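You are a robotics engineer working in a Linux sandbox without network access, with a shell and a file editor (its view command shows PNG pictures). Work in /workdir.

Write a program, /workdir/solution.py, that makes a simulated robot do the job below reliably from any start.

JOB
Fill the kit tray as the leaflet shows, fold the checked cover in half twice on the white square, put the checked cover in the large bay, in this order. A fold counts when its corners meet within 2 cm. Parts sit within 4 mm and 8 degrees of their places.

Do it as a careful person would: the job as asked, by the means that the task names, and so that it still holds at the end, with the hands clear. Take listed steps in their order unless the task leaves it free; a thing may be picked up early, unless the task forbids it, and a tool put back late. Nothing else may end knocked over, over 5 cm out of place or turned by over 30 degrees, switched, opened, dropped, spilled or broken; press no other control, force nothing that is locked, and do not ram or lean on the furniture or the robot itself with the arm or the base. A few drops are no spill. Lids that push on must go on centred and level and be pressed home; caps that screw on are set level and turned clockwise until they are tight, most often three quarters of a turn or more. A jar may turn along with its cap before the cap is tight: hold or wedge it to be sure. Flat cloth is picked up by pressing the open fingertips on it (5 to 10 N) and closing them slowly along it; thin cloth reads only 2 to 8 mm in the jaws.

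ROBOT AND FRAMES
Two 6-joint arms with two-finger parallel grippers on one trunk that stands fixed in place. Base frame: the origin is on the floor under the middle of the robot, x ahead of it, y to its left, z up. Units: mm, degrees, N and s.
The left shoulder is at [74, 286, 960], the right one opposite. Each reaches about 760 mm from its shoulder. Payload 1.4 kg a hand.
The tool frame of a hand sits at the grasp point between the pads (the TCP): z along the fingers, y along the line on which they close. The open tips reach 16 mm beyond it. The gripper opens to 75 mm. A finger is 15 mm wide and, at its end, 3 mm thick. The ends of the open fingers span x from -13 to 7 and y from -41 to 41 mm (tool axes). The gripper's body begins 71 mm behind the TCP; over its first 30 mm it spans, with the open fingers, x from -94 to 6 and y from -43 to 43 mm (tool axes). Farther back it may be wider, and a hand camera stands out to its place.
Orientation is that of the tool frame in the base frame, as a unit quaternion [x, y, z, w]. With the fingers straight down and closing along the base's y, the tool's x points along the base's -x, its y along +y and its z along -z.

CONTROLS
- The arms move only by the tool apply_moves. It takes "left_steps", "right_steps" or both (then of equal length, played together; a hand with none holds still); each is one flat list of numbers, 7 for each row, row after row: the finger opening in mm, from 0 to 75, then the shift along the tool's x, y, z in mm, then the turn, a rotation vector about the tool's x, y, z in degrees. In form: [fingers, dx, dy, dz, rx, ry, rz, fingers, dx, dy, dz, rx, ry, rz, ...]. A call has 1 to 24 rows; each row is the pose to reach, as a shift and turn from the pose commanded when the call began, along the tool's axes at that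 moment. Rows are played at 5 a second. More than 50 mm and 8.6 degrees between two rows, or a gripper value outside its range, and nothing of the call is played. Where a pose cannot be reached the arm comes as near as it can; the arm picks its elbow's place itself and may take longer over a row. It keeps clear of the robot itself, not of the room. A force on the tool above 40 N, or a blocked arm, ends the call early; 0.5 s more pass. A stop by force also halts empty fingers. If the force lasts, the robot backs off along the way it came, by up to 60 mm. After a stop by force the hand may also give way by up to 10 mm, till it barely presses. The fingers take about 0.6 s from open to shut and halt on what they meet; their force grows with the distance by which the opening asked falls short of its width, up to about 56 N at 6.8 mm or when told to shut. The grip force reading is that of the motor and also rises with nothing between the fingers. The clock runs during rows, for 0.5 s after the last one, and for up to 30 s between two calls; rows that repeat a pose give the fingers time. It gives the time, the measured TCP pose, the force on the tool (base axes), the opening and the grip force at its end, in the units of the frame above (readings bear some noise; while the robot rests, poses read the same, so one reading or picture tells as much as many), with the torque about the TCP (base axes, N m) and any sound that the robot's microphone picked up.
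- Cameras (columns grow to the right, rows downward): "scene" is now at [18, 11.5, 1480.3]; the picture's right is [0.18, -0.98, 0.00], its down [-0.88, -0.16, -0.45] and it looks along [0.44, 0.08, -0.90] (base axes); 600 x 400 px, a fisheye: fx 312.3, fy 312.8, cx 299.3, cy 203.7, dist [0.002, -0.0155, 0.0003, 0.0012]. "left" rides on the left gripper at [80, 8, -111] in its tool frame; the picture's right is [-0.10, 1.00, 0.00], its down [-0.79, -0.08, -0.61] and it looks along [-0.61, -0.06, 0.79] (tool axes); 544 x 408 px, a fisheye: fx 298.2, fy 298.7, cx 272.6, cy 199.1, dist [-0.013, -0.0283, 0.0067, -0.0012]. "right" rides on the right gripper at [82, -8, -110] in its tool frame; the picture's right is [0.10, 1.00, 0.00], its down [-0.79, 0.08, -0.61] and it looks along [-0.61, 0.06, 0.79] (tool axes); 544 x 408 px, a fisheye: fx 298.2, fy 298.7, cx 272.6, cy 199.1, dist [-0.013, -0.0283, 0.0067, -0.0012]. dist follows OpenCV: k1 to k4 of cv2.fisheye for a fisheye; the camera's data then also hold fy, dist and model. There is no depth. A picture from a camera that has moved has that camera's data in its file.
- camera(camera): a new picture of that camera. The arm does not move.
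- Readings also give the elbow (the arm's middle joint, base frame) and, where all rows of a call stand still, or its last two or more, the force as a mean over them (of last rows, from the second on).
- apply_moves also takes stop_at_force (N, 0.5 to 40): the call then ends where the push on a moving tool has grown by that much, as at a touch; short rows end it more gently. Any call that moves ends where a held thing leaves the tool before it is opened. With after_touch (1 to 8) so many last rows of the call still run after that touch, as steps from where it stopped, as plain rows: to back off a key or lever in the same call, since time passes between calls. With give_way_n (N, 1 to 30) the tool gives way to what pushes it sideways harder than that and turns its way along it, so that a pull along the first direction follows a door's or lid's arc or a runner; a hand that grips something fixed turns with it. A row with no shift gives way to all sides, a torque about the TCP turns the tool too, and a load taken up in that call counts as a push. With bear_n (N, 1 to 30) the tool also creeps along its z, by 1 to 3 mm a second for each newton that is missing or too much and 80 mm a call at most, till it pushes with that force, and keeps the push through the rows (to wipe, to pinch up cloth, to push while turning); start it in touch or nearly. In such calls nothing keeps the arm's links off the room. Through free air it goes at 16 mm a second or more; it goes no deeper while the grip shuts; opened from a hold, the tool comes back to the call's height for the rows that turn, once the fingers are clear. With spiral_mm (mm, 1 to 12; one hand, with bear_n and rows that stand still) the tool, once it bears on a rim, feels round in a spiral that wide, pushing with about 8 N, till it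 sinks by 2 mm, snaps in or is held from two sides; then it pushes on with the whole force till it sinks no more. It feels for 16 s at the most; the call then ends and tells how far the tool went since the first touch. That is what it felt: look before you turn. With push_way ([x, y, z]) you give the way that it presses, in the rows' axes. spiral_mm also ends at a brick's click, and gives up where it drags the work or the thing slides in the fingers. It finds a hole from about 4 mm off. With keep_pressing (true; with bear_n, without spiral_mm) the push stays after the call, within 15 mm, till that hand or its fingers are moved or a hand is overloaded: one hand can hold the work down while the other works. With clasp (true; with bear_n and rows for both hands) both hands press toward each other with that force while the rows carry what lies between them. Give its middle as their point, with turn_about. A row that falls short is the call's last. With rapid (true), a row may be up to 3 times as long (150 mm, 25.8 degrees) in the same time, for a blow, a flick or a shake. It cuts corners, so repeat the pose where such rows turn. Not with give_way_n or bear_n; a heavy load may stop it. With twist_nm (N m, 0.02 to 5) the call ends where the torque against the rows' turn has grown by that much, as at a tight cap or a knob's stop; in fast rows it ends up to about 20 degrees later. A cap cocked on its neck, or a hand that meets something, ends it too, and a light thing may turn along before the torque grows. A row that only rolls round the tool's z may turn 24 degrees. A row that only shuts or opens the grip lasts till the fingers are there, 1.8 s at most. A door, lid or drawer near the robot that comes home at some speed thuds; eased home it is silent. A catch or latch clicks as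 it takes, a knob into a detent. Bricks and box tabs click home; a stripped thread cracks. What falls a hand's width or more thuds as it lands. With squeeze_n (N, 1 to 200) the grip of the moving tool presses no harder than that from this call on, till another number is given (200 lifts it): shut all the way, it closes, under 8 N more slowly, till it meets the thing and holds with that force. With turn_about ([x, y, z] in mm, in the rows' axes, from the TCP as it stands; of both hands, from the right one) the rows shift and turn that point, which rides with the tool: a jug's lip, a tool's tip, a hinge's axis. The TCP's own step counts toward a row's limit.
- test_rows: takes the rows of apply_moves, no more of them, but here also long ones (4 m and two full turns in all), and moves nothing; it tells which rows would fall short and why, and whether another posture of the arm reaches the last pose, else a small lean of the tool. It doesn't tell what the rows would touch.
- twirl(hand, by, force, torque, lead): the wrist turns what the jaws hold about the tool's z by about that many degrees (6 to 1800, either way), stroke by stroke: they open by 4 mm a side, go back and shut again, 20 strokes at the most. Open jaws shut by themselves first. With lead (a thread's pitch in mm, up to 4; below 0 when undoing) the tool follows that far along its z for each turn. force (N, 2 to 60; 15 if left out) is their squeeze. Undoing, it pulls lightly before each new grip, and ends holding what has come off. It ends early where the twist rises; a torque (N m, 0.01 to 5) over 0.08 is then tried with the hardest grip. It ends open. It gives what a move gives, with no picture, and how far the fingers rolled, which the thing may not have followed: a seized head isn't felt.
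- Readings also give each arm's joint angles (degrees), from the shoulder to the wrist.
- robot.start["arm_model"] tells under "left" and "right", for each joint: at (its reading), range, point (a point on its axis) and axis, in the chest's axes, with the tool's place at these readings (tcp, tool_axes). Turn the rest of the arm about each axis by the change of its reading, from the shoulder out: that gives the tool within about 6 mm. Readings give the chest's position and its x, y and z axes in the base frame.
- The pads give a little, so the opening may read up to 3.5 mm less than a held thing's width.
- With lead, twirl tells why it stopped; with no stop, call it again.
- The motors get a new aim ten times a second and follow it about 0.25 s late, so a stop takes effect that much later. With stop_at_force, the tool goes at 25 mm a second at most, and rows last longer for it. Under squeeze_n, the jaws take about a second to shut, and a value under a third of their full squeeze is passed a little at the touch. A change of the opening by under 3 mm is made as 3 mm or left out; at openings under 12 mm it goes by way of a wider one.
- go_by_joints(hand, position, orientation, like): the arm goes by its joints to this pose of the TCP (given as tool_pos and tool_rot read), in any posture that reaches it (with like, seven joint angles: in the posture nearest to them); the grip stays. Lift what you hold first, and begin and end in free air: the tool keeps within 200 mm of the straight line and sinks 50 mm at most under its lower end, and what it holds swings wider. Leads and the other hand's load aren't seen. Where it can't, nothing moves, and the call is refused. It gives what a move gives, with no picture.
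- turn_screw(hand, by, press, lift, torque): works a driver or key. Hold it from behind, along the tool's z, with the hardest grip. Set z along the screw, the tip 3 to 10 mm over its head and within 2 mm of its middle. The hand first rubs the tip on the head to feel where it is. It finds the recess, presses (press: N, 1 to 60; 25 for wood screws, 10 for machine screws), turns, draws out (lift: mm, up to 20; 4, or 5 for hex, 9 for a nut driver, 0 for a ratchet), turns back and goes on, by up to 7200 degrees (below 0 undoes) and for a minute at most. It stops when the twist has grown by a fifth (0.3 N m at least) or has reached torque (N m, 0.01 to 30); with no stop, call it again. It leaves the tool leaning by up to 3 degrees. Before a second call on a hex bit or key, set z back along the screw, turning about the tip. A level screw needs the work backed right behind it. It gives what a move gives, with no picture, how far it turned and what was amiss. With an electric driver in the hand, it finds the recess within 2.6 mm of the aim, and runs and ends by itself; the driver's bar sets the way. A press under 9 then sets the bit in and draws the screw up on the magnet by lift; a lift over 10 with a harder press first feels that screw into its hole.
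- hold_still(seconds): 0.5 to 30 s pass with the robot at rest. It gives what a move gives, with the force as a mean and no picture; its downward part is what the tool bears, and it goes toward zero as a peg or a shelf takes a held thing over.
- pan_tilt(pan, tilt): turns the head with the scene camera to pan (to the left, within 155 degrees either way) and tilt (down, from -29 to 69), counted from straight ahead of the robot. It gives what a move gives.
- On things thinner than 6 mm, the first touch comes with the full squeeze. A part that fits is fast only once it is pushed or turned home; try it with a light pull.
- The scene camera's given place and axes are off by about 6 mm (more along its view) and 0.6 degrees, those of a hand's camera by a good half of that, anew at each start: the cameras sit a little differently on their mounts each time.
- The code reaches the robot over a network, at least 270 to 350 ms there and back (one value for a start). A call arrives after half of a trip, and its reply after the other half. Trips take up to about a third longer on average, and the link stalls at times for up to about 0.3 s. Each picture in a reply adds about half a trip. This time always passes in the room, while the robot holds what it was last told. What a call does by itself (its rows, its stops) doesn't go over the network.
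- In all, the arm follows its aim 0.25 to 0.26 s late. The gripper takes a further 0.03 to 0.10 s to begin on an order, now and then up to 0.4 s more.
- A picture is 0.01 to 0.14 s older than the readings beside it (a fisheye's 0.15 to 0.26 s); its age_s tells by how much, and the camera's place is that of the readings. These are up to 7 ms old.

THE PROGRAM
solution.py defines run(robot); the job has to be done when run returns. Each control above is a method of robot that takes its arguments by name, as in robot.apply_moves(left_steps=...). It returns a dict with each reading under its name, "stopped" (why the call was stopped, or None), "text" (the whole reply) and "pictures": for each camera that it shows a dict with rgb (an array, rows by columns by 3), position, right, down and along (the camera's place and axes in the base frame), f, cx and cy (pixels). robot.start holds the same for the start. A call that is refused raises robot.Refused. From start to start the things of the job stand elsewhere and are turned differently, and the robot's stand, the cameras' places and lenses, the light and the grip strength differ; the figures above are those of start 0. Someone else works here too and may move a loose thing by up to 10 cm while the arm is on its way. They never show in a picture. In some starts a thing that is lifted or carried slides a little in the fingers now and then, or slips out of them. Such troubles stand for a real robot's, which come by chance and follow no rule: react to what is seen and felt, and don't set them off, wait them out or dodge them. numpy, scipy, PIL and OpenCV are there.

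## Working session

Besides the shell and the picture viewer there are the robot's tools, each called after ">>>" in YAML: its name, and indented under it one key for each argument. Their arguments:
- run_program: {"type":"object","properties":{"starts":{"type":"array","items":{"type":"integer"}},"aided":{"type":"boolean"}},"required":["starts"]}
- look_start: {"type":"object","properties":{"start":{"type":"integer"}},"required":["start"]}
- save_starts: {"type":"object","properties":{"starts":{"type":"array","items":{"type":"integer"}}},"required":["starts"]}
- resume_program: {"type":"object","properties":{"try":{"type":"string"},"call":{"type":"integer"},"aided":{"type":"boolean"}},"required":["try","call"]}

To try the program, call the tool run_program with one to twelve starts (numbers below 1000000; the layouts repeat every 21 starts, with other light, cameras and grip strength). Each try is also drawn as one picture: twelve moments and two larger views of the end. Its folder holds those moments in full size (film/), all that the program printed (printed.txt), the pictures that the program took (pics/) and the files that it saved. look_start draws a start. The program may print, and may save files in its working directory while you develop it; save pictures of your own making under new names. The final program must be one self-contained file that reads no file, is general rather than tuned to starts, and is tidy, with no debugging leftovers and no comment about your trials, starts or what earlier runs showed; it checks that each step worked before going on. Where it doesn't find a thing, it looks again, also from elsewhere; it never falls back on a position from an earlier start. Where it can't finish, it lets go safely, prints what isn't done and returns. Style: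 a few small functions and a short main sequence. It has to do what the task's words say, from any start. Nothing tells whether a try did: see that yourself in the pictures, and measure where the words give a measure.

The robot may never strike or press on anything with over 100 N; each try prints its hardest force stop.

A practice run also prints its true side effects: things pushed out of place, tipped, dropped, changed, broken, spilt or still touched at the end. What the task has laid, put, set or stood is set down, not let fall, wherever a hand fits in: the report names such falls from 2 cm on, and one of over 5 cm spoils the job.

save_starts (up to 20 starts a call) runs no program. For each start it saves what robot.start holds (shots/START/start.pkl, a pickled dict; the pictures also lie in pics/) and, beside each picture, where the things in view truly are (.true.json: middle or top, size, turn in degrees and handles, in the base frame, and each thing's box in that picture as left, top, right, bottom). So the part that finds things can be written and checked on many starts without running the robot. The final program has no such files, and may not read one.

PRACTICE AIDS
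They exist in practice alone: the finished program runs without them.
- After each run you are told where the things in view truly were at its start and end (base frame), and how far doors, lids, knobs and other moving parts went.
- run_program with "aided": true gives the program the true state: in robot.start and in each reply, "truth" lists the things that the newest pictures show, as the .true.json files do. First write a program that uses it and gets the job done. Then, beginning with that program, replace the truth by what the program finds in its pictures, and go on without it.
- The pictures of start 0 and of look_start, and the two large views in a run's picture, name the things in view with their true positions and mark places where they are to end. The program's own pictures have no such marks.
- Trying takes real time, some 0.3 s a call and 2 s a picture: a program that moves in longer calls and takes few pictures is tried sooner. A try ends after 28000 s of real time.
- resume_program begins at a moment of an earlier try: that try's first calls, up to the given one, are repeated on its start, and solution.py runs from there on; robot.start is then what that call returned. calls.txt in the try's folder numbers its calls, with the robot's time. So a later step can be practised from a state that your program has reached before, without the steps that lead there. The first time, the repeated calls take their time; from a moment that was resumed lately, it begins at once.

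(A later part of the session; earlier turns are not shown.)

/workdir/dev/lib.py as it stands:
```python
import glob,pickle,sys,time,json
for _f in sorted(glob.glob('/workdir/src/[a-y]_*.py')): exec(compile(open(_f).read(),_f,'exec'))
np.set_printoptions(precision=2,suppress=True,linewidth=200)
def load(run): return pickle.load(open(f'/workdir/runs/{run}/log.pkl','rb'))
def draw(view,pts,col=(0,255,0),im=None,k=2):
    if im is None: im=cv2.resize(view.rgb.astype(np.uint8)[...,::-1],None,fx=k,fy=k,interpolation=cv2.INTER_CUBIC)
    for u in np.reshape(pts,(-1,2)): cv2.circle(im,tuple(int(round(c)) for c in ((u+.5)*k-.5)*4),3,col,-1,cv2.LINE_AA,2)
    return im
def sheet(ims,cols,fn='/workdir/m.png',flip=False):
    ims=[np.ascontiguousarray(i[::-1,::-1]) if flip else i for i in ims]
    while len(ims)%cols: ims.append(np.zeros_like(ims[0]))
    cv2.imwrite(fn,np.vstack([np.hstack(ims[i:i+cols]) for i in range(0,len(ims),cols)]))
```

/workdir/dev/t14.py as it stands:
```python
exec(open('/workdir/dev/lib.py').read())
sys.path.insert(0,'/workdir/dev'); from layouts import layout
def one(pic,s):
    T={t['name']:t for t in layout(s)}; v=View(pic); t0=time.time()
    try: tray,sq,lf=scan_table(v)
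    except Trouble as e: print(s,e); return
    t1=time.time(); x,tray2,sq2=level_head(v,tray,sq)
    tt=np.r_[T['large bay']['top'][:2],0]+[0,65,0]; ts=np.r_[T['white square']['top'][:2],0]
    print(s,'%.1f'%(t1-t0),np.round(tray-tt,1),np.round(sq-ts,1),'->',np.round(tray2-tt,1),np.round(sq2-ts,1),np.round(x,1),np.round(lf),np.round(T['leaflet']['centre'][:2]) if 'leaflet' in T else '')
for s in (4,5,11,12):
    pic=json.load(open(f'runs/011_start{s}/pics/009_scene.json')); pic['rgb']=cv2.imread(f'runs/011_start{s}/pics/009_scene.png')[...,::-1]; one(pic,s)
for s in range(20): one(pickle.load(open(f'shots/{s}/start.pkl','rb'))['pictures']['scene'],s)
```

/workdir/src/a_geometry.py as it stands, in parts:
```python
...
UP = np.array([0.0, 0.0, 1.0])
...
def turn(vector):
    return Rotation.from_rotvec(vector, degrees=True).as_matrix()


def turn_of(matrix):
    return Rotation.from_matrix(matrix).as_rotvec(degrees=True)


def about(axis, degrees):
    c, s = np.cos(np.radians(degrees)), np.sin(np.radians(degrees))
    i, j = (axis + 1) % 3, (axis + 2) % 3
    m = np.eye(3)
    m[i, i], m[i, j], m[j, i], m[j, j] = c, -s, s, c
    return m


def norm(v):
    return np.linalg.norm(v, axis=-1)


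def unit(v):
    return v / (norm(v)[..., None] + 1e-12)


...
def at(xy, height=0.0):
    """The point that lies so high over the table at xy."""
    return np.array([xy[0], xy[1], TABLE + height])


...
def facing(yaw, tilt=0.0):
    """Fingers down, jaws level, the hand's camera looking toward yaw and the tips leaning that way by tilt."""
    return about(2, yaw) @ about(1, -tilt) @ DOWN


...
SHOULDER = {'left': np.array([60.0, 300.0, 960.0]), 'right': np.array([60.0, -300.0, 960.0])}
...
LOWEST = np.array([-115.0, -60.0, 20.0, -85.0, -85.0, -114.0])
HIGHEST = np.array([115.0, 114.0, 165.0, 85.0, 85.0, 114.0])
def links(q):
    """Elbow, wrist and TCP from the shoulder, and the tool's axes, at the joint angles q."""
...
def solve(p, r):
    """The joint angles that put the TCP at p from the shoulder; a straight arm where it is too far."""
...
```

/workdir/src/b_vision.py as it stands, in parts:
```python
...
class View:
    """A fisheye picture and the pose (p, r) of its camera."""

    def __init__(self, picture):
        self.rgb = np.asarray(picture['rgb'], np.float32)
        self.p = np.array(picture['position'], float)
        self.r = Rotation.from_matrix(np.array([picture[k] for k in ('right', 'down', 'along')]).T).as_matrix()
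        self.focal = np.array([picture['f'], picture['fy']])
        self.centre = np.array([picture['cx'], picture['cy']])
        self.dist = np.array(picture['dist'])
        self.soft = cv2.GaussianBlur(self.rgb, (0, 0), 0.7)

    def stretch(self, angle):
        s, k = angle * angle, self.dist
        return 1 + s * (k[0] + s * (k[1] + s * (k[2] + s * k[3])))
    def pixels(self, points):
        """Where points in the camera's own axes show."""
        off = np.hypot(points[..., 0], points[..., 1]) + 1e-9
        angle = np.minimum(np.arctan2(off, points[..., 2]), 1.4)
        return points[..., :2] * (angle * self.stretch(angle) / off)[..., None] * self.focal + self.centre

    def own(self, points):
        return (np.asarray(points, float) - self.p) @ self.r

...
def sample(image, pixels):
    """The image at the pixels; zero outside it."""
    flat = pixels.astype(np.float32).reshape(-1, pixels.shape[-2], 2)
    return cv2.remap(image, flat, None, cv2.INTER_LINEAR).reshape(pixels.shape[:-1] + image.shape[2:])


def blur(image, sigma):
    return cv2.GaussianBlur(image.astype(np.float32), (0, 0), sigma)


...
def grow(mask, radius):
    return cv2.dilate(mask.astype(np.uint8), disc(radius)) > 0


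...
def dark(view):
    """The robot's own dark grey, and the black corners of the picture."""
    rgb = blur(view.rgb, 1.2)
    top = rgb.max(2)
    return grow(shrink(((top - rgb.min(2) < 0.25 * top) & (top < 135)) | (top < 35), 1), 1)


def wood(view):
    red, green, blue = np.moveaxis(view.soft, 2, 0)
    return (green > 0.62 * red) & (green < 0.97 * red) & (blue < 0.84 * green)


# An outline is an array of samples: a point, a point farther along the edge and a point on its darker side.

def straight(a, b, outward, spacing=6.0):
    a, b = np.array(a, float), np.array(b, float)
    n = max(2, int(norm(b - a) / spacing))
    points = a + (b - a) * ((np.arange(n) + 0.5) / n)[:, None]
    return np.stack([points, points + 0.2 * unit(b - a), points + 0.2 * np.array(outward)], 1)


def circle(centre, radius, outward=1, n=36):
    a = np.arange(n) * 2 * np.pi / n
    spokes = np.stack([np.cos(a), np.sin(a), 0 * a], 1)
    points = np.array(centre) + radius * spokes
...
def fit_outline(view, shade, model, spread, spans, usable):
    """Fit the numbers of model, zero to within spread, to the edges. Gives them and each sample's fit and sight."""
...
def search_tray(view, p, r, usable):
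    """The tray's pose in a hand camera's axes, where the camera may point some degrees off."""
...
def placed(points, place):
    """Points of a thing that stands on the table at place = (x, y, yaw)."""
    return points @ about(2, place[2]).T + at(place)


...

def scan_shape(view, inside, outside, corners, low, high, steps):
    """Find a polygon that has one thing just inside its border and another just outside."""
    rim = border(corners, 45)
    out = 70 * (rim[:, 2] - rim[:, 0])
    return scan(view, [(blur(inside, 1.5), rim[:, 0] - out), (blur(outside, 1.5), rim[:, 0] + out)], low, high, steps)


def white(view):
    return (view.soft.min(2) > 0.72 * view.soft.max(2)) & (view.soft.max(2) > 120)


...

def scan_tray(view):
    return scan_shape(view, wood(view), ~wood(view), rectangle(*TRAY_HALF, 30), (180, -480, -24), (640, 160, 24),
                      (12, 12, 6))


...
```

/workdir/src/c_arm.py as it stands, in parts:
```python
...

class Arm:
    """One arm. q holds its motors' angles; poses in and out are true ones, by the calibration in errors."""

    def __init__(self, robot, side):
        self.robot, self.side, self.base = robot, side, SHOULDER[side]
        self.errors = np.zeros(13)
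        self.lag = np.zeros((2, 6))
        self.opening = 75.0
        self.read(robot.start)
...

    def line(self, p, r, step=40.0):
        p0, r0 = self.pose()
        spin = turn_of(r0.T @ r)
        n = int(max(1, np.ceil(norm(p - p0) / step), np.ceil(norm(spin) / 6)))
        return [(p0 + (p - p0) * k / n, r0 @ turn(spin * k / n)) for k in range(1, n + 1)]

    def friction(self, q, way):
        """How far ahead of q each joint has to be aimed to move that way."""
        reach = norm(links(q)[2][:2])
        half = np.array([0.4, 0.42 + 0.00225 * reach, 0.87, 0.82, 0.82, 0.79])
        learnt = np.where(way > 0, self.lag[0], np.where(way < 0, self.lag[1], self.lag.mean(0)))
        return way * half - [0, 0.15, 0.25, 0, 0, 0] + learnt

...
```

```bash
cd /workdir && python3 - <<'E'
s=open('src/b_vision.py').read()
s=s.replace("""        self.soft = cv2.GaussianBlur(self.rgb, (0, 0), 0.7)
""","""        self.soft = cv2.GaussianBlur(self.rgb, (0, 0), 0.7)
        red, green, blue = np.moveaxis(np.log(self.soft + 6), 2, 0)
        self.red, self.blue, self.light = red - green, blue - green, self.soft.max(2)
""")
s=s.replace('''    """A fisheye picture and the pose (p, r) of its camera."""''','''    """A fisheye picture and the pose (p, r) of its camera. red and blue are logs of their ratio to green."""''')
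a=s.index("def wood(view)"); b=s.index("# An outline")
s=s[:a]+'''def wood(view):
    return (view.red + view.blue < 0.08) & (view.red - view.blue > 0.33) & (view.red > 0) & (view.light > 50)


def table_red(view):
    return (view.red + view.blue > 0.1) & (view.red > 0.22) & (view.blue < 0.05)


def white(view):
    return (view.soft.min(2) > 0.7 * view.light) & (view.light > 115)


def teal(view):
    return (view.red < -0.28) & (abs(view.blue) < 0.3) & (view.light > 40)


'''+s[b:]
a=s.index("def white(view)",s.index("def scan_shape")); b=s.index("def scan_tray")
s=s[:a]+s[b:]
s+='''

# ---------------------------------------------------------------- the gripper in its own camera

def finger_outline(width):
    tip, knee, root = np.array([[6.7, 2.8, 14.4], [7.0, 7.4, -12.8], [7.0, 20.3, -44.0]])
    inner, heel, back = np.array([[6.7, 0.0, 14.4], [-7.0, 0.1, 14.7], [-45.0, 0.8, -37.0]])
    edges = [(tip, knee, (0, -1, 0), 2.5), (knee, root, (0, -1, 0), 2.2), (inner, heel, (0, 1, 0), 2.5),
             (heel, back, (0, 1, 0), 3.5), (inner, tip, (-1, 0, -1), 0.7)]
    one = np.concatenate([straight(0.9 * a + 0.1 * b, 0.1 * a + 0.9 * b, side, step) for a, b, side, step in edges])
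    one = one + [0, width / 2, 0]
    return np.concatenate([one, one * [1, -1, 1]])


def fit_mount(view, p, r, width):
    """Where the camera, given as (p, r) in the tool's axes, really sits, by the fingers' outline in its picture."""
    edges = finger_outline(width)
    shade = view.light / 150
    grid = np.arange(-12, 12.1, 1.5)
    shifts = np.stack(np.meshgrid(grid, grid, grid), -1).reshape(-1, 1, 3)
    soft, inward = blur(shade, 1.2), 6 * (edges[:, 2] - edges[:, 0])
    contrast = sum(s * sample(soft, view.pixels((edges[:, 0] - s * inward - p - shifts) @ r)) for s in (1, -1))
    p = p + shifts[np.minimum(contrast, 0.4).mean(1).argmax(), 0]
    x, good, _ = fit_outline(view, shade, lambda x: (edges - p - x[:3]) @ turn(x[3:]) @ r, [3] * 3 + [0.2] * 3,
                             (3, 2, 2, 2), np.ones(shade.shape))
    return p + x[:3], good.mean()
'''
open('src/b_vision.py','w').write(s)

s=open('src/c_arm.py').read()
a=s.index("class Arm"); b=s.index("    def line(")
s=s[:a]+'''SLACK = np.array([0.145, 0.055, 0.015, 0.03, 0.06, 0.05])
# Joint offsets, shoulder shift, shoulder lean, sag and the camera's turn on its mount: as is usual, and how unsure.
USUAL_ERRORS = np.array([0] * 6 + [0, 0, 7] + [-0.1, -0.9] + [0.6] * 4 + [0] * 3, float)
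ERROR_SPREAD = np.array([1, 1, 1, 3.5, 3.5, 3.5] + [15, 12, 5] + [0.35, 0.5] + [0.2] * 4 + [0.3] * 3)


def sag(q, errors):
    """How far each link truly stands from its motor's angle."""
    elbow, wrist, p, r = links(q)
    out = unit(wrist * [1, 1, 0])
    hand = p + r @ [-44, 0, -90]
    pitched = about(2, q[0]) @ about(1, q[1] + q[2] + q[3] - 180)
    load = [(0.25 * elbow + 0.4 * wrist + 0.35 * hand) @ out / 400, (0.55 * wrist + 0.45 * hand - elbow) @ out / 300,
            (hand - wrist) @ out / 100, np.cross(UP, hand - wrist + 74 * pitched[:, 2]) @ pitched[:, 0] / 100]
    return errors[:6] + np.array([0, *errors[11:15] * load, 0])


class Arm:
    """One arm. q holds its joint angles as read; poses are true ones, by the calibration in errors and mount."""

    def __init__(self, robot, side):
        self.robot, self.side, self.base = robot, side, SHOULDER[side]
        self.errors = USUAL_ERRORS.copy()
        self.lag = np.zeros((2, 6))
        self.opening, self.q = 75.0, None
        self.read(robot.start)
        self.sent = p, r = links(self.q)[2:]
        view = View(robot.start['pictures'][side])
        self.mount = (view.p - self.base - p) @ r, r.T @ view.r

    def read(self, reply):
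        self.reply = reply
        motors = solve(np.array(reply[self.side + '_tool_pos']) - self.base,
                       Rotation.from_quat(reply[self.side + '_tool_rot']).as_matrix())
        self.q = motors if self.q is None else np.clip(self.q, motors - SLACK, motors + SLACK)
        self.width = reply[self.side + '_width']
        self.force = np.array(reply[self.side + '_wrist_force'])

    def pose(self, q=None):
        q = self.q if q is None else q
        p, r = links(q + sag(q, self.errors))[2:]
        lean = about(0, self.errors[9]) @ about(1, self.errors[10])
        return lean @ p + self.base + self.errors[6:9], lean @ r

    def angles(self, p, r):
        lean = about(0, self.errors[9]) @ about(1, self.errors[10])
        true = solve((p - self.base - self.errors[6:9]) @ lean, lean.T @ r)
        return true - sag(true - sag(true, self.errors), self.errors)

    def camera_pose(self, q=None):
        p, r = self.pose(q)
        return p + r @ self.mount[0], r @ turn(self.errors[15:]) @ self.mount[1]

    def look(self):
        view = View(self.robot.camera(camera=self.side)['pictures'][self.side])
        view.p, view.r = self.camera_pose()
        return view

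'''+s[b:]
s=s.replace("return way * half - [0, 0.15","return way * (half + SLACK) - [0, 0.15")
open('src/c_arm.py','w').write(s)
E
cat > src/d_calibrate.py <<'E'


# ---------------------------------------------------------------- calibration

def in_range(q, margin=0.0):
    return bool((q > LOWEST + margin).all() and (q < HIGHEST - margin).all())


def lookouts(arm, tray, count=9):
    """Joint angles, as unlike as can be, from which the hand's camera sees the tray from a safe height."""
    dice = np.random.default_rng(0)
    options = []
    for _ in range(1500):
        r = facing(dice.uniform(-120, 120), dice.uniform(-10, 35)) @ about(0, dice.uniform(-12, 12))
        camera = placed(np.array([0, 50, 20]), tray) - r @ [-0.45, 0, 0.89] * dice.uniform(200, 380)
        p = camera - r @ arm.mount[0]
        farthest = tray[0] + (200 if p[1] < tray[1] - 80 else 110)
        if 875 < p[2] < 1050 and 270 < p[0] < farthest and camera[0] > 220 and camera[2] > 905:
            options.append(arm.angles(p, r))
    options = np.array([q for q in options if in_range(q, 12)])
    scaled = options * [2.5, 1, 1, 0.7, 0.7, 0.4]
    chosen = [norm(scaled - scaled.mean(0)).argmin()]
    while len(chosen) < count:
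        chosen.append(norm(scaled[:, None] - scaled[chosen]).min(1).argmax())
    route = [chosen.pop(0)]
    while chosen:
        route.append(chosen.pop(norm(options[chosen] - options[route[-1]]).argmin()))
    return options[route]


def fit_errors(arm, sights, tray):
    """Set the arm's errors so that its camera sees the tray where it did. Gives the misses, in mm."""
    def misses(errors):
        arm.errors = errors
        rows = []
        for q, (p, r) in sights:
            camera, axes = arm.camera_pose(q)
            rows.append([*camera + axes @ p - at(tray), *5 * turn_of(axes @ r @ about(2, -tray[2]))])
        return np.array(rows)
    fit = least_squares(lambda e: np.concatenate([misses(e).ravel() / 0.7, (e - USUAL_ERRORS) / ERROR_SPREAD]),
                        arm.errors, loss='soft_l1', x_scale=ERROR_SPREAD, ftol=1e-4)
    return norm(misses(fit.x))


def unhidden(view):
    usable = ~grow(dark(view), 3)
    usable[:3] = usable[-3:] = usable[:, :3] = usable[:, -3:] = False
    return usable


def calibrate(arm, tray):
    """Learn the arm's errors and its camera's mount from several looks at the tray. True if they agree."""
    sights, shots = [], []
    for q in lookouts(arm, tray):
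        arm.travel(q, rest=3)
        view = arm.look()
        shots.append(view.rgb)
        p, r, share, count = search_tray(view, view.own(at(tray)), view.r.T @ about(2, tray[2]), unhidden(view))
        if share > 0.6 and count > 200:
            sights.append((arm.q, (p, r)))
            fit_errors(arm, sights, tray)
    view.light = blur(np.percentile(shots, 75, axis=0).max(2), 0.7)
    mount, share = fit_mount(view, *arm.mount, 75.0)
    if len(sights) < 6 or share < 0.6:
        return False
    arm.mount = mount, arm.mount[1]
    return np.sort(fit_errors(arm, sights, tray))[-2] < 3.5
E
cat > dev/t17.py <<'E'
exec(open('/workdir/dev/lib.py').read())
F=pickle.load(open('/workdir/dev/fits12.pkl','rb'))
class Rb: pass
for s,(tray,res) in F.items():
    rb=Rb(); rb.start=pickle.load(open(f'shots/{s}/start.pkl','rb')); L=load(f'012_start{s}')[1:]; tray=np.r_[tray[:2],0]
    for side in('right','left'):
        A=Arm(rb,side); E=[e for e in res if e['side']==side]
        t0=time.time(); Q=lookouts(A,tray); t1=time.time()
        if s==4: print(Q)
        shots=[np.asarray(l['pic']['rgb']) for l in L if l['side']==side and l['w']>70][:9]
        v=View([l for l in L if l['side']==side][0]['pic']); v.light=blur(np.percentile(shots,75,axis=0).max(2),.7)
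        m,sh=fit_mount(v,*A.mount,75.); d=m-A.mount[0]; A.mount=m,A.mount[1]; t2=time.time()
        S=[(e['q']-e['way']*SLACK,(e['p'],e['r'])) for e in E]
        for k in (0,9,18):
            A.errors=USUAL_ERRORS.copy(); mm=fit_errors(A,S[k:k+9],tray)
            R=[]
            for q,(p,r) in S:
                c,a=A.camera_pose(q); tp,tr=A.pose(q); true_tcp=(r.T@(a.T@(tp-c)-p))+at(tray)
                R.append([*tp-true_tcp,*turn_of(a@r)])
            R=np.array(R)
            print(s,side,d,'%.2f'%sh,'%.1f'%np.sort(mm)[-2],'rms',np.sqrt((R**2).mean(0)),'%.1f %.1f %.1f'%(t1-t0,t2-t1,time.time()-t2))
        q=S[0][0]; print(A.angles(*A.pose(q))-q)
E
python3 dev/t17.py; python3 dev/t14.py | cut -c1-90 | head -12
```

```text
[[ 33.34  22.21  88.28  61.32   5.14  15.25]
 [ 46.54  12.81 110.09  39.47 -10.79  -7.51]
 [ 33.3    2.1  128.26  22.31   6.04  12.55]
 [ 13.08  -3.88 135.39  23.14  25.58  57.37]
 [  6.84  33.63  78.34  70.56  29.55 101.87]
 [ 23.43  42.29  69.09  70.07  19.45  86.17]
 [ 46.58  47.77  63.4   70.58 -12.79  37.34]
 [ 30.76  41.85  67.25  68.6   11.13 -61.  ]
 [ 49.39  32.1   70.22  70.83  -9.39 -98.49]]
4 right [1.21 0.75 1.45] 1.00 1.5 rms [0.6  0.79 0.51 0.15 0.11 0.09] 0.4 0.3 0.8
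4 right [1.21 0.75 1.45] 1.00 1.2 rms [0.55 0.81 0.55 0.12 0.12 0.08] 0.4 0.3 1.7
4 right [1.21 0.75 1.45] 1.00 1.1 rms [0.62 0.7  0.43 0.18 0.1  0.09] 0.4 0.3 2.6
[ 0. -0. -0. -0. -0.  0.]
[[-36.47  30.4   89.59  45.68 -10.1   -9.57]
 [-48.71   6.4  115.89  34.47   8.37  -4.6 ]
 [-27.64  -3.96 136.07  16.58 -17.47 -23.3 ]
 [-15.16  18.46 104.44  45.49 -30.07 -68.28]
 [-12.91  41.85  71.68  69.25 -34.2  -96.8 ]
 [-43.56  49.86  55.76  72.58   1.67 -74.9 ]
 [-49.33  29.27  91.27  43.51  10.61  61.49]
 [-36.4   43.43  63.18  66.84  -9.86  90.06]
 [-55.42  44.68  59.63  71.12  17.03  99.93]]
4 left [-0.12  1.3   0.26] 0.99 1.6 rms [0.68 0.87 0.43 0.16 0.1  0.11] 0.4 0.2 0.8
4 left [-0.12  1.3   0.26] 0.99 2.7 rms [0.74 1.04 0.37 0.18 0.11 0.13] 0.4 0.2 1.6
4 left [-0.12  1.3   0.26] 0.99 1.4 rms [0.65 0.96 0.51 0.15 0.11 0.11] 0.4 0.2 2.2
[-0.  0.  0.  0. -0.  0.]
5 right [-2.68  0.6   0.31] 1.00 1.9 rms [0.45 0.64 0.5  0.1  0.16 0.11] 0.4 0.2 1.1
5 right [-2.68  0.6   0.31] 1.00 1.4 rms [0.46 0.58 0.56 0.08 0.17 0.12] 0.4 0.2 2.0
5 right [-2.68  0.6   0.31] 1.00 0.8 rms [0.54 0.67 0.46 0.09 0.15 0.11] 0.4 0.2 2.9
[-0.  0.  0.  0.  0.  0.]
5 left [ 0.29 -3.49  5.93] 0.93 1.5 rms [0.57 0.58 0.56 0.11 0.12 0.12] 0.4 0.2 0.7
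5 left [ 0.29 -3.49  5.93] 0.93 1.9 rms [0.81 0.51 0.54 0.17 0.11 0.12] 0.4 0.2 1.4
5 left [ 0.29 -3.49  5.93] 0.93 1.7 rms [0.71 0.46 0.64 0.21 0.16 0.12] 0.4 0.2 2.0
[-0.  0.  0.  0.  0.  0.]
12 right [-0.88  2.07  5.4 ] 0.99 1.4 rms [0.58 0.68 0.45 0.15 0.12 0.1 ] 0.2 0.2 0.4
12 right [-0.88  2.07  5.4 ] 0.99 1.2 rms [0.72 0.72 0.37 0.14 0.13 0.1 ] 0.2 0.2 0.8
12 right [-0.88  2.07  5.4 ] 0.99 1.6 rms [0.66 0.64 0.42 0.14 0.13 0.1 ] 0.2 0.2 1.1
[ 0.  0.  0.  0.  0. -0.]
12 left [ 2.17  0.02 -2.82] 0.99 1.4 rms [0.54 0.65 0.52 0.18 0.11 0.1 ] 0.2 0.2 0.5
12 left [ 2.17  0.02 -2.82] 0.99 2.0 rms [0.58 0.8  0.45 0.19 0.11 0.1 ] 0.2 0.2 1.1
12 left [ 2.17  0.02 -2.82] 0.99 1.6 rms [0.58 0.61 0.68 0.18 0.12 0.11] 0.2 0.2 1.6
[ 0.  0.  0.  0.  0. -0.]
4 0.3 [ -5. -12.   0.] [ 5. -6.  0.] -> [ -4.  -12.7  -0.1] [ -0.1 -15.5  -0.3] [ 1.5  3.7
5 0.2 [-6. 15.  0.] [ 1. 15.  0.] -> [-0.9 13.2  0.2] [-0.7  9.9  0.2] [-1.2  2.5 10.1 -0.
11 0.2 [1. 8. 0.] [29. 17.  0.] -> [ 1.  11.6 -0.1] [28.6 11.   0.1] [ 0.2  0.9  5.9 -0.  
12 0.2 [-7.  0.  0.] [3. 3. 0.] -> [-2.3 -4.9  0.2] [ 0.1 -5.8  0.7] [-0.6  4.9  9.8 -0.8 
0 0.2 [3. 9. 0.] [13. 12.  0.] -> [ 5.5  6.9 -0.3] [ 9.2 13.5 -0.3] [ 0.5  0.2  2.8 -0.2 -
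1 0.2 [ 3. 10.  0.] [ 7.  10.  -1.5] -> [4.3 6.8 0.2] [5.3 3.1 0. ] [ 0.1  3.6 -1.  -0.9 -
2 0.2 [-1. -6.  0.] [6. 3. 0.] -> [ 0.5 -2.5  0.5] [ 5.7 -3.8  0.4] [-0.4  1.2  6.6 -0.3  
3 0.2 [-10.  -1.   0.] [-3.  8.  0.] -> [-7.9 -2.1  0.5] [-8.7 -5.   0.2] [ 1.3  5.1  1.1 
4 0.2 [-5.   0.  -1.5] [-1.  -6.  -1.5] -> [-4.3 -6.7 -0.5] [ 0.6 -8.7 -0.5] [-0.8  3.4  2
5 0.2 [-6. 15.  0.] [-11.   12.   -1.5] -> [-5.  12.3  0.3] [-5.   9.   0.2] [-2.5  2.1 10
6 0.2 [ 6. -5.  0.] [7. 4. 0.] -> [ 5.4 -2.9 -0.2] [ 7.5  3.7 -0.1] [ 0.  -0.6  2.2 -0.2 -
7 0.2 [ 2. -7.  0.] [3. 2. 0.] -> [ 2.2 -7.   0.5] [-0.5 -8.7  0.5] [ 1.2  3.8 -3.4 -0.7  
```

```bash
cd /workdir; ls; ls src dev runs; wc -l src/*.py; cat src/a_geometry.py
```

```text
dev
m.png
m2.png
pics
runs
shots
solution.py
src
start0
tools_show.py
dev:
base0.py
cam0.py
fing.pkl
fit0.py
fits12.pkl
kin_probe.py
layouts.py
lib.py
mont.py
plot.py
t1.py
t10.py
t11.py
t12.py
t13.py
t14.py
t15.py
t16.py
t17.py
t2.py
t3.py
t4.py
t5.py
t6.py
t7.py
t8.py
t9.py
trayviews.pkl
trayviews2.pkl

runs:
002_start1
003_start2
004_start1
004_start24
004_start3
004_start47
005_start3
006_start3
006_start45
007_start1
008_start7
008_start9
009_start4
010_start3
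011_start11
011_start12
011_start4
011_start5
012_start12
012_start4
012_start5

src:
a_geometry.py
b_vision.py
c_arm.py
d_calibrate.py
   98 src/a_geometry.py
  299 src/b_vision.py
  137 src/c_arm.py
   67 src/d_calibrate.py
  601 total
"""Fill the kit tray, fold the checked cover twice and lay it in the large bay."""
import cv2
import numpy as np
from scipy import ndimage
from scipy.optimize import least_squares
from scipy.spatial.transform import Rotation

TABLE = 740.0
UP = np.array([0.0, 0.0, 1.0])


class Trouble(Exception):
    """A step did not work out."""


# ---------------------------------------------------------------- geometry

def turn(vector):
    return Rotation.from_rotvec(vector, degrees=True).as_matrix()


def turn_of(matrix):
    return Rotation.from_matrix(matrix).as_rotvec(degrees=True)


def about(axis, degrees):
    c, s = np.cos(np.radians(degrees)), np.sin(np.radians(degrees))
    i, j = (axis + 1) % 3, (axis + 2) % 3
    m = np.eye(3)
    m[i, i], m[i, j], m[j, i], m[j, j] = c, -s, s, c
    return m


def norm(v):
    return np.linalg.norm(v, axis=-1)


def unit(v):
    return v / (norm(v)[..., None] + 1e-12)


def heading(v):
    return np.degrees(np.arctan2(v[1], v[0]))


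def wrap(degrees):
    return (degrees + 180) % 360 - 180


def at(xy, height=0.0):
    """The point that lies so high over the table at xy."""
    return np.array([xy[0], xy[1], TABLE + height])


DOWN = np.diag([-1.0, 1.0, -1.0])


def facing(yaw, tilt=0.0):
    """Fingers down, jaws level, the hand's camera looking toward yaw and the tips leaning that way by tilt."""
    return about(2, yaw) @ about(1, -tilt) @ DOWN


# ---------------------------------------------------------------- kinematics

SHOULDER = {'left': np.array([60.0, 300.0, 960.0]), 'right': np.array([60.0, -300.0, 960.0])}
WRIST = np.array([44.0, 0.0, 166.3])
UPPER_ARM, FOREARM = 264.0, np.array([245.0, 0.0, 60.0])
LOWEST = np.array([-115.0, -60.0, 20.0, -85.0, -85.0, -114.0])
HIGHEST = np.array([115.0, 114.0, 165.0, 85.0, 85.0, 114.0])


def links(q):
    """Elbow, wrist and TCP from the shoulder, and the tool's axes, at the joint angles q."""
    r = about(2, q[0])
    p = r @ [20.0, 0, 0]
    r = r @ about(1, q[1])
    elbow = p + r[:, 2] * UPPER_ARM
    r = r @ about(1, q[2] - 90)
    wrist = elbow + r @ FOREARM
    r = r @ about(1, q[3] - 90)
    p = wrist - 74 * r[:, 2]
    r = r @ about(0, q[4]) @ about(2, q[5]) @ DOWN
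    return elbow, wrist, p + r @ WRIST, r


def solve(p, r):
    """The joint angles that put the TCP at p from the shoulder; a straight arm where it is too far."""
    w = p - r @ WRIST
    yaw = heading(w)
    m = about(2, -yaw) @ r @ DOWN
    pitch, side, roll = np.degrees([np.arctan2(m[0, 2], m[2, 2]), -np.arcsin(np.clip(m[1, 2], -1, 1)),
                                    np.arctan2(m[1, 0], m[1, 1])])
    w = about(2, -yaw) @ w - [20, 0, 0] + 74 * about(1, pitch)[:, 2]
    fore = norm(FOREARM)
    bend = np.arccos(np.clip((w @ w - UPPER_ARM ** 2 - fore ** 2) / (2 * UPPER_ARM * fore), -1, 1))
    lift = np.degrees(np.arctan2(w[0], w[2]) - np.arctan2(fore * np.sin(bend), UPPER_ARM + fore * np.cos(bend)))
    elbow = np.degrees(bend + np.arctan2(FOREARM[2], FOREARM[0]))
    return np.array([yaw, lift, elbow, pitch + 180 - lift - elbow, side, roll])
```

```bash
cd /workdir; cat src/b_vision.py
```

```text
# ---------------------------------------------------------------- pictures

class View:
    """A fisheye picture and the pose (p, r) of its camera. red and blue are logs of their ratio to green."""

    def __init__(self, picture):
        self.rgb = np.asarray(picture['rgb'], np.float32)
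        self.p = np.array(picture['position'], float)
        self.r = Rotation.from_matrix(np.array([picture[k] for k in ('right', 'down', 'along')]).T).as_matrix()
        self.focal = np.array([picture['f'], picture['fy']])
        self.centre = np.array([picture['cx'], picture['cy']])
        self.dist = np.array(picture['dist'])
        self.soft = cv2.GaussianBlur(self.rgb, (0, 0), 0.7)
        red, green, blue = np.moveaxis(np.log(self.soft + 6), 2, 0)
        self.red, self.blue, self.light = red - green, blue - green, self.soft.max(2)

    def stretch(self, angle):
        s, k = angle * angle, self.dist
        return 1 + s * (k[0] + s * (k[1] + s * (k[2] + s * k[3])))

    def pixels(self, points):
        """Where points in the camera's own axes show."""
        off = np.hypot(points[..., 0], points[..., 1]) + 1e-9
        angle = np.minimum(np.arctan2(off, points[..., 2]), 1.4)
        return points[..., :2] * (angle * self.stretch(angle) / off)[..., None] * self.focal + self.centre

    def own(self, points):
        return (np.asarray(points, float) - self.p) @ self.r

    def project(self, points):
        return self.pixels(self.own(points))

    def rays(self, pixels):
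        m = (np.asarray(pixels, float) - self.centre) / self.focal
        angle = off = norm(m) + 1e-9
        for _ in range(6):
            angle = off / self.stretch(angle)
        return np.concatenate([m * (np.sin(angle) / off)[..., None], np.cos(angle)[..., None]], -1) @ self.r.T

    def on_level(self, pixels, height):
        rays = self.rays(pixels)
        return self.p + rays * ((TABLE + height - self.p[2]) / rays[..., 2])[..., None]


def sample(image, pixels):
    """The image at the pixels; zero outside it."""
    flat = pixels.astype(np.float32).reshape(-1, pixels.shape[-2], 2)
    return cv2.remap(image, flat, None, cv2.INTER_LINEAR).reshape(pixels.shape[:-1] + image.shape[2:])


def blur(image, sigma):
    return cv2.GaussianBlur(image.astype(np.float32), (0, 0), sigma)


def disc(radius):
    return cv2.getStructuringElement(cv2.MORPH_ELLIPSE, (2 * radius + 1, 2 * radius + 1))


def grow(mask, radius):
    return cv2.dilate(mask.astype(np.uint8), disc(radius)) > 0


def shrink(mask, radius):
    return cv2.erode(mask.astype(np.uint8), disc(radius)) > 0


def dark(view):
    """The robot's own dark grey, and the black corners of the picture."""
    rgb = blur(view.rgb, 1.2)
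    top = rgb.max(2)
    return grow(shrink(((top - rgb.min(2) < 0.25 * top) & (top < 135)) | (top < 35), 1), 1)


def wood(view):
    return (view.red + view.blue < 0.08) & (view.red - view.blue > 0.33) & (view.red > 0) & (view.light > 50)


def table_red(view):
    return (view.red + view.blue > 0.1) & (view.red > 0.22) & (view.blue < 0.05)


def white(view):
    return (view.soft.min(2) > 0.7 * view.light) & (view.light > 115)


def teal(view):
    return (view.red < -0.28) & (abs(view.blue) < 0.3) & (view.light > 40)


# An outline is an array of samples: a point, a point farther along the edge and a point on its darker side.

def straight(a, b, outward, spacing=6.0):
    a, b = np.array(a, float), np.array(b, float)
    n = max(2, int(norm(b - a) / spacing))
    points = a + (b - a) * ((np.arange(n) + 0.5) / n)[:, None]
    return np.stack([points, points + 0.2 * unit(b - a), points + 0.2 * np.array(outward)], 1)


def circle(centre, radius, outward=1, n=36):
    a = np.arange(n) * 2 * np.pi / n
    spokes = np.stack([np.cos(a), np.sin(a), 0 * a], 1)
    points = np.array(centre) + radius * spokes
    return np.stack([points, points + 0.2 * np.cross(UP, spokes), points + 0.2 * outward * spokes], 1)


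def edge_points(view, shade, outline, span, usable):
    """For each sample, the sharpest fall of shade within span pixels across it: place, normal, whether found."""
    seen = view.pixels(outline)
    start, along = seen[:, 0], unit(seen[:, 1] - seen[:, 0])
    across = along[:, ::-1] * [-1, 1]
    across *= np.sign((across * (seen[:, 2] - start)).sum(1))[:, None]
    steps = np.arange(-span - 1, span + 1.01, 0.5)
    spots = start[:, None] + across[:, None] * steps[:, None]
    profile = sum(sample(shade, spots + k * along[:, None]) for k in (-1, 0, 1)) / 3
    fall = profile[:, :-2] - profile[:, 2:]
    best, rows = fall[:, 1:-1].argmax(1) + 1, np.arange(len(fall))
    before, peak, after = fall[rows, best - 1], fall[rows, best], fall[rows, best + 1]
    offset = steps[best + 1] + 0.25 * (before - after) / np.minimum(before - 2 * peak + after, -1e-6)
    visible = sample(usable, start[None])[0] > 0.99
    return start + across * offset[:, None], across, visible & (peak >= np.maximum(before, after)) & (peak > 0.02), visible


def fit_outline(view, shade, model, spread, spans, usable):
    """Fit the numbers of model, zero to within spread, to the edges. Gives them and each sample's fit and sight."""
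    x = np.zeros(len(spread))
    usable = usable.astype(np.float32)
    for span in spans:
        targets, across, found, visible = edge_points(view, shade, model(x), span, usable)

        def misses(y):
            return ((view.pixels(model(y)[:, 0]) - targets) * across).sum(1)
        slopes = np.stack([(misses(x + 0.01 * e) - misses(x)) / 0.01 for e in np.eye(len(x))], 1)
        for _ in range(4):
            miss = misses(x)
            weights = found / (1 + (miss / (0.25 * span)) ** 2) / span ** 2
            prior = 1 / np.array(spread, float) ** 2
            x = x - np.linalg.solve(slopes.T @ (slopes * weights[:, None]) + np.diag(prior),
                                    slopes.T @ (weights * miss) + prior * x)
    return x, found & (abs(misses(x)) < 0.8), visible


def brightness(view):
    light = view.soft[..., 1] ** 1.5
    return light / (1.5 * blur(light, 12) + 10)


# ---------------------------------------------------------------- the tray

TRAY_HALF = np.array([100.0, 163.0])
WALL_TOP, CUP_TOP, FLOOR = 36.0, 29.0, 5.0
WALLS = [((-98, -161), (-98, 161)), ((98, -161), (98, 161)), ((-98, -161), (98, -161)), ((-98, 161), (98, 161)),
         ((-98, 31), (98, 31))]
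CUPS = [((0, 66), 13.8), ((-64, 66), 27.1), ((-64, 128), 24.95)]


def tray_outline(half=2.0):
    """Both edges of the light tops of the walls and cups, about the tray's middle on the table."""
    parts = []
    for a, b in WALLS:
        a, b = np.array([*a, WALL_TOP]), np.array([*b, WALL_TOP])
        along = unit(b - a)
        for side in (np.cross(UP, along), -np.cross(UP, along)):
            parts.append(straight(a + 4 * along + half * side, b - 4 * along + half * side, side))
    for centre, radius in CUPS:
        parts += [circle([*centre, CUP_TOP], radius + s * half, s) for s in (1, -1)]
    return np.concatenate(parts)


TRAY_EDGES, TRAY_RIDGES = tray_outline(), tray_outline(0.0)[::3, 0]


def fit_tray(view, p, r, spans, usable):
    """Refine the tray's pose (p, r) in the camera's axes. Also gives the share and count of the edges that fit."""
    def model(x):
        return TRAY_EDGES @ (r @ turn(x[3:])).T + p + x[:3]
    x, good, visible = fit_outline(view, brightness(view), model, [30] * 3 + [8] * 3, spans, usable)
    return p + x[:3], r @ turn(x[3:]), good.sum() / max(visible.sum(), 1), good.sum()


def ridges(view, width):
    light = np.log(view.soft[..., 1] + 10)
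    return np.minimum(cv2.morphologyEx(light, cv2.MORPH_TOPHAT, disc(width)), 0.2) * wood(view)


def search_tray(view, p, r, usable):
    """The tray's pose in a hand camera's axes, where the camera may point some degrees off."""
    ridge = blur(ridges(view, 5) * usable, 2.5)
    grid = np.arange(-9, 9.1, 0.75)
    guesses = []
    for roll in np.arange(-7.5, 7.6, 1.5):
        spins = turn([(a, b, roll) for a in grid for b in grid])
        scores = sample(ridge, view.pixels((TRAY_RIDGES @ r.T + p) @ spins.transpose(0, 2, 1))).sum(1)
        guesses += [(scores[i], spins[i]) for i in np.argsort(-scores)[:1]]
    guesses.sort(key=lambda guess: -guess[0])
    fits = [fit_tray(view, spin @ p, spin @ r, (6, 5, 4, 3, 2, 2), usable) for _, spin in guesses[:3]]
    return max(fits, key=lambda fit: fit[3])


# ---------------------------------------------------------------- the table as the head sees it

SQUARE_HALF = 180.0
LEAFLET = np.array([[-96.0, -210, 0], [-96, 210, 0], [58, 210, 265], [58, -210, 265]])


def placed(points, place):
    """Points of a thing that stands on the table at place = (x, y, yaw)."""
    return points @ about(2, place[2]).T + at(place)


def rectangle(half_x, half_y, height=0.0):
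    return np.array([[-half_x, -half_y, height], [-half_x, half_y, height], [half_x, half_y, height],
                     [half_x, -half_y, height]])


def border(corners, spacing=6.0):
    """The outline of a flat, light polygon."""
    middle = corners.mean(0)
    return np.concatenate([straight(a, b, unit((a + b) / 2 - middle), spacing)
                           for a, b in zip(corners, np.roll(corners, -1, 0))])


def scan(view, terms, low, high, steps):
    """The place (x, y, yaw) from low to high at which the terms (image, points) add up highest, and that sum."""
    low, high, steps = (np.array(a, float) for a in (low, high, steps))
    for _ in range(2):
        xs, ys, yaws = (np.arange(a, b + 1e-6, step) for a, b, step in zip(low, high, steps))
        spots = np.stack(np.meshgrid(xs, ys, [TABLE], indexing='ij'), -1).reshape(-1, 1, 3)
        scores = np.array([sum(sample(image, view.project(spots + points @ about(2, yaw).T)).mean(1)
                               for image, points in terms) for yaw in yaws])
        i, j = np.unravel_index(scores.argmax(), scores.shape)
        best = np.array([*spots[j, 0, :2], yaws[i]])
        reach = steps * (high > low)
        low, high, steps = best - reach, best + reach, steps / 4
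    return best, scores.max()


def scan_shape(view, inside, outside, corners, low, high, steps):
    """Find a polygon that has one thing just inside its border and another just outside."""
    rim = border(corners, 45)
    out = 70 * (rim[:, 2] - rim[:, 0])
    return scan(view, [(blur(inside, 1.5), rim[:, 0] - out), (blur(outside, 1.5), rim[:, 0] + out)], low, high, steps)


def scan_tray(view):
    return scan_shape(view, wood(view), ~wood(view), rectangle(*TRAY_HALF, 30), (180, -480, -24), (640, 160, 24),
                      (12, 12, 6))


def scan_table(view):
    """The places of the tray, the white square and the leaflet's stand."""
    tray, sure = scan_tray(view)
    square, surer = scan_shape(view, white(view) + 0.6 * grow(teal(view), 2), table_red(view),
                               rectangle(SQUARE_HALF, SQUARE_HALF), (250, -100, -6), (620, 500, 6), (12, 12, 6))
    if min(sure, surer) < 1.2:
        raise Trouble('the tray or the white square is not in sight')
    leaflet, _ = scan_shape(view, white(view), ~white(view), LEAFLET, (square[0] + 200, -250, -6),
                            (square[0] + 500, 500, 6), (12, 12, 6))
    return tray, square, leaflet


def level_head(view, tray, square):
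    """Correct the head camera's pose by the tray's and the square's edges. Gives the correction and both places."""
    edges = border(rectangle(SQUARE_HALF, SQUARE_HALF))

    def model(x):
        points = np.concatenate([placed(TRAY_EDGES[::2], tray + x[6:9]), placed(edges, square + x[9:])])
        return (points - view.p - x[:3]) @ turn(x[3:6]) @ view.r
    usable = ~grow(teal(view), 4) & ~grow(dark(view), 2)
    x, _, _ = fit_outline(view, brightness(view), model, [6, 6, 9, .6, .6, .6] + [10, 10, 2] * 2,
                          (3, 2, 2, 1.5, 1.5), usable)
    return x[:6], tray + x[6:9], square + x[9:]


# ---------------------------------------------------------------- the gripper in its own camera

def finger_outline(width):
    tip, knee, root = np.array([[6.7, 2.8, 14.4], [7.0, 7.4, -12.8], [7.0, 20.3, -44.0]])
    inner, heel, back = np.array([[6.7, 0.0, 14.4], [-7.0, 0.1, 14.7], [-45.0, 0.8, -37.0]])
    edges = [(tip, knee, (0, -1, 0), 2.5), (knee, root, (0, -1, 0), 2.2), (inner, heel, (0, 1, 0), 2.5),
             (heel, back, (0, 1, 0), 3.5), (inner, tip, (-1, 0, -1), 0.7)]
    one = np.concatenate([straight(0.9 * a + 0.1 * b, 0.1 * a + 0.9 * b, side, step) for a, b, side, step in edges])
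    one = one + [0, width / 2, 0]
    return np.concatenate([one, one * [1, -1, 1]])


def fit_mount(view, p, r, width):
    """Where the camera, given as (p, r) in the tool's axes, really sits, by the fingers' outline in its picture."""
    edges = finger_outline(width)
    shade = view.light / 150
    grid = np.arange(-12, 12.1, 1.5)
    shifts = np.stack(np.meshgrid(grid, grid, grid), -1).reshape(-1, 1, 3)
    soft, inward = blur(shade, 1.2), 6 * (edges[:, 2] - edges[:, 0])
    contrast = sum(s * sample(soft, view.pixels((edges[:, 0] - s * inward - p - shifts) @ r)) for s in (1, -1))
    p = p + shifts[np.minimum(contrast, 0.4).mean(1).argmax(), 0]
    x, good, _ = fit_outline(view, shade, lambda x: (edges - p - x[:3]) @ turn(x[3:]) @ r, [3] * 3 + [0.2] * 3,
                             (3, 2, 2, 2), np.ones(shade.shape))
    return p + x[:3], good.mean()
```

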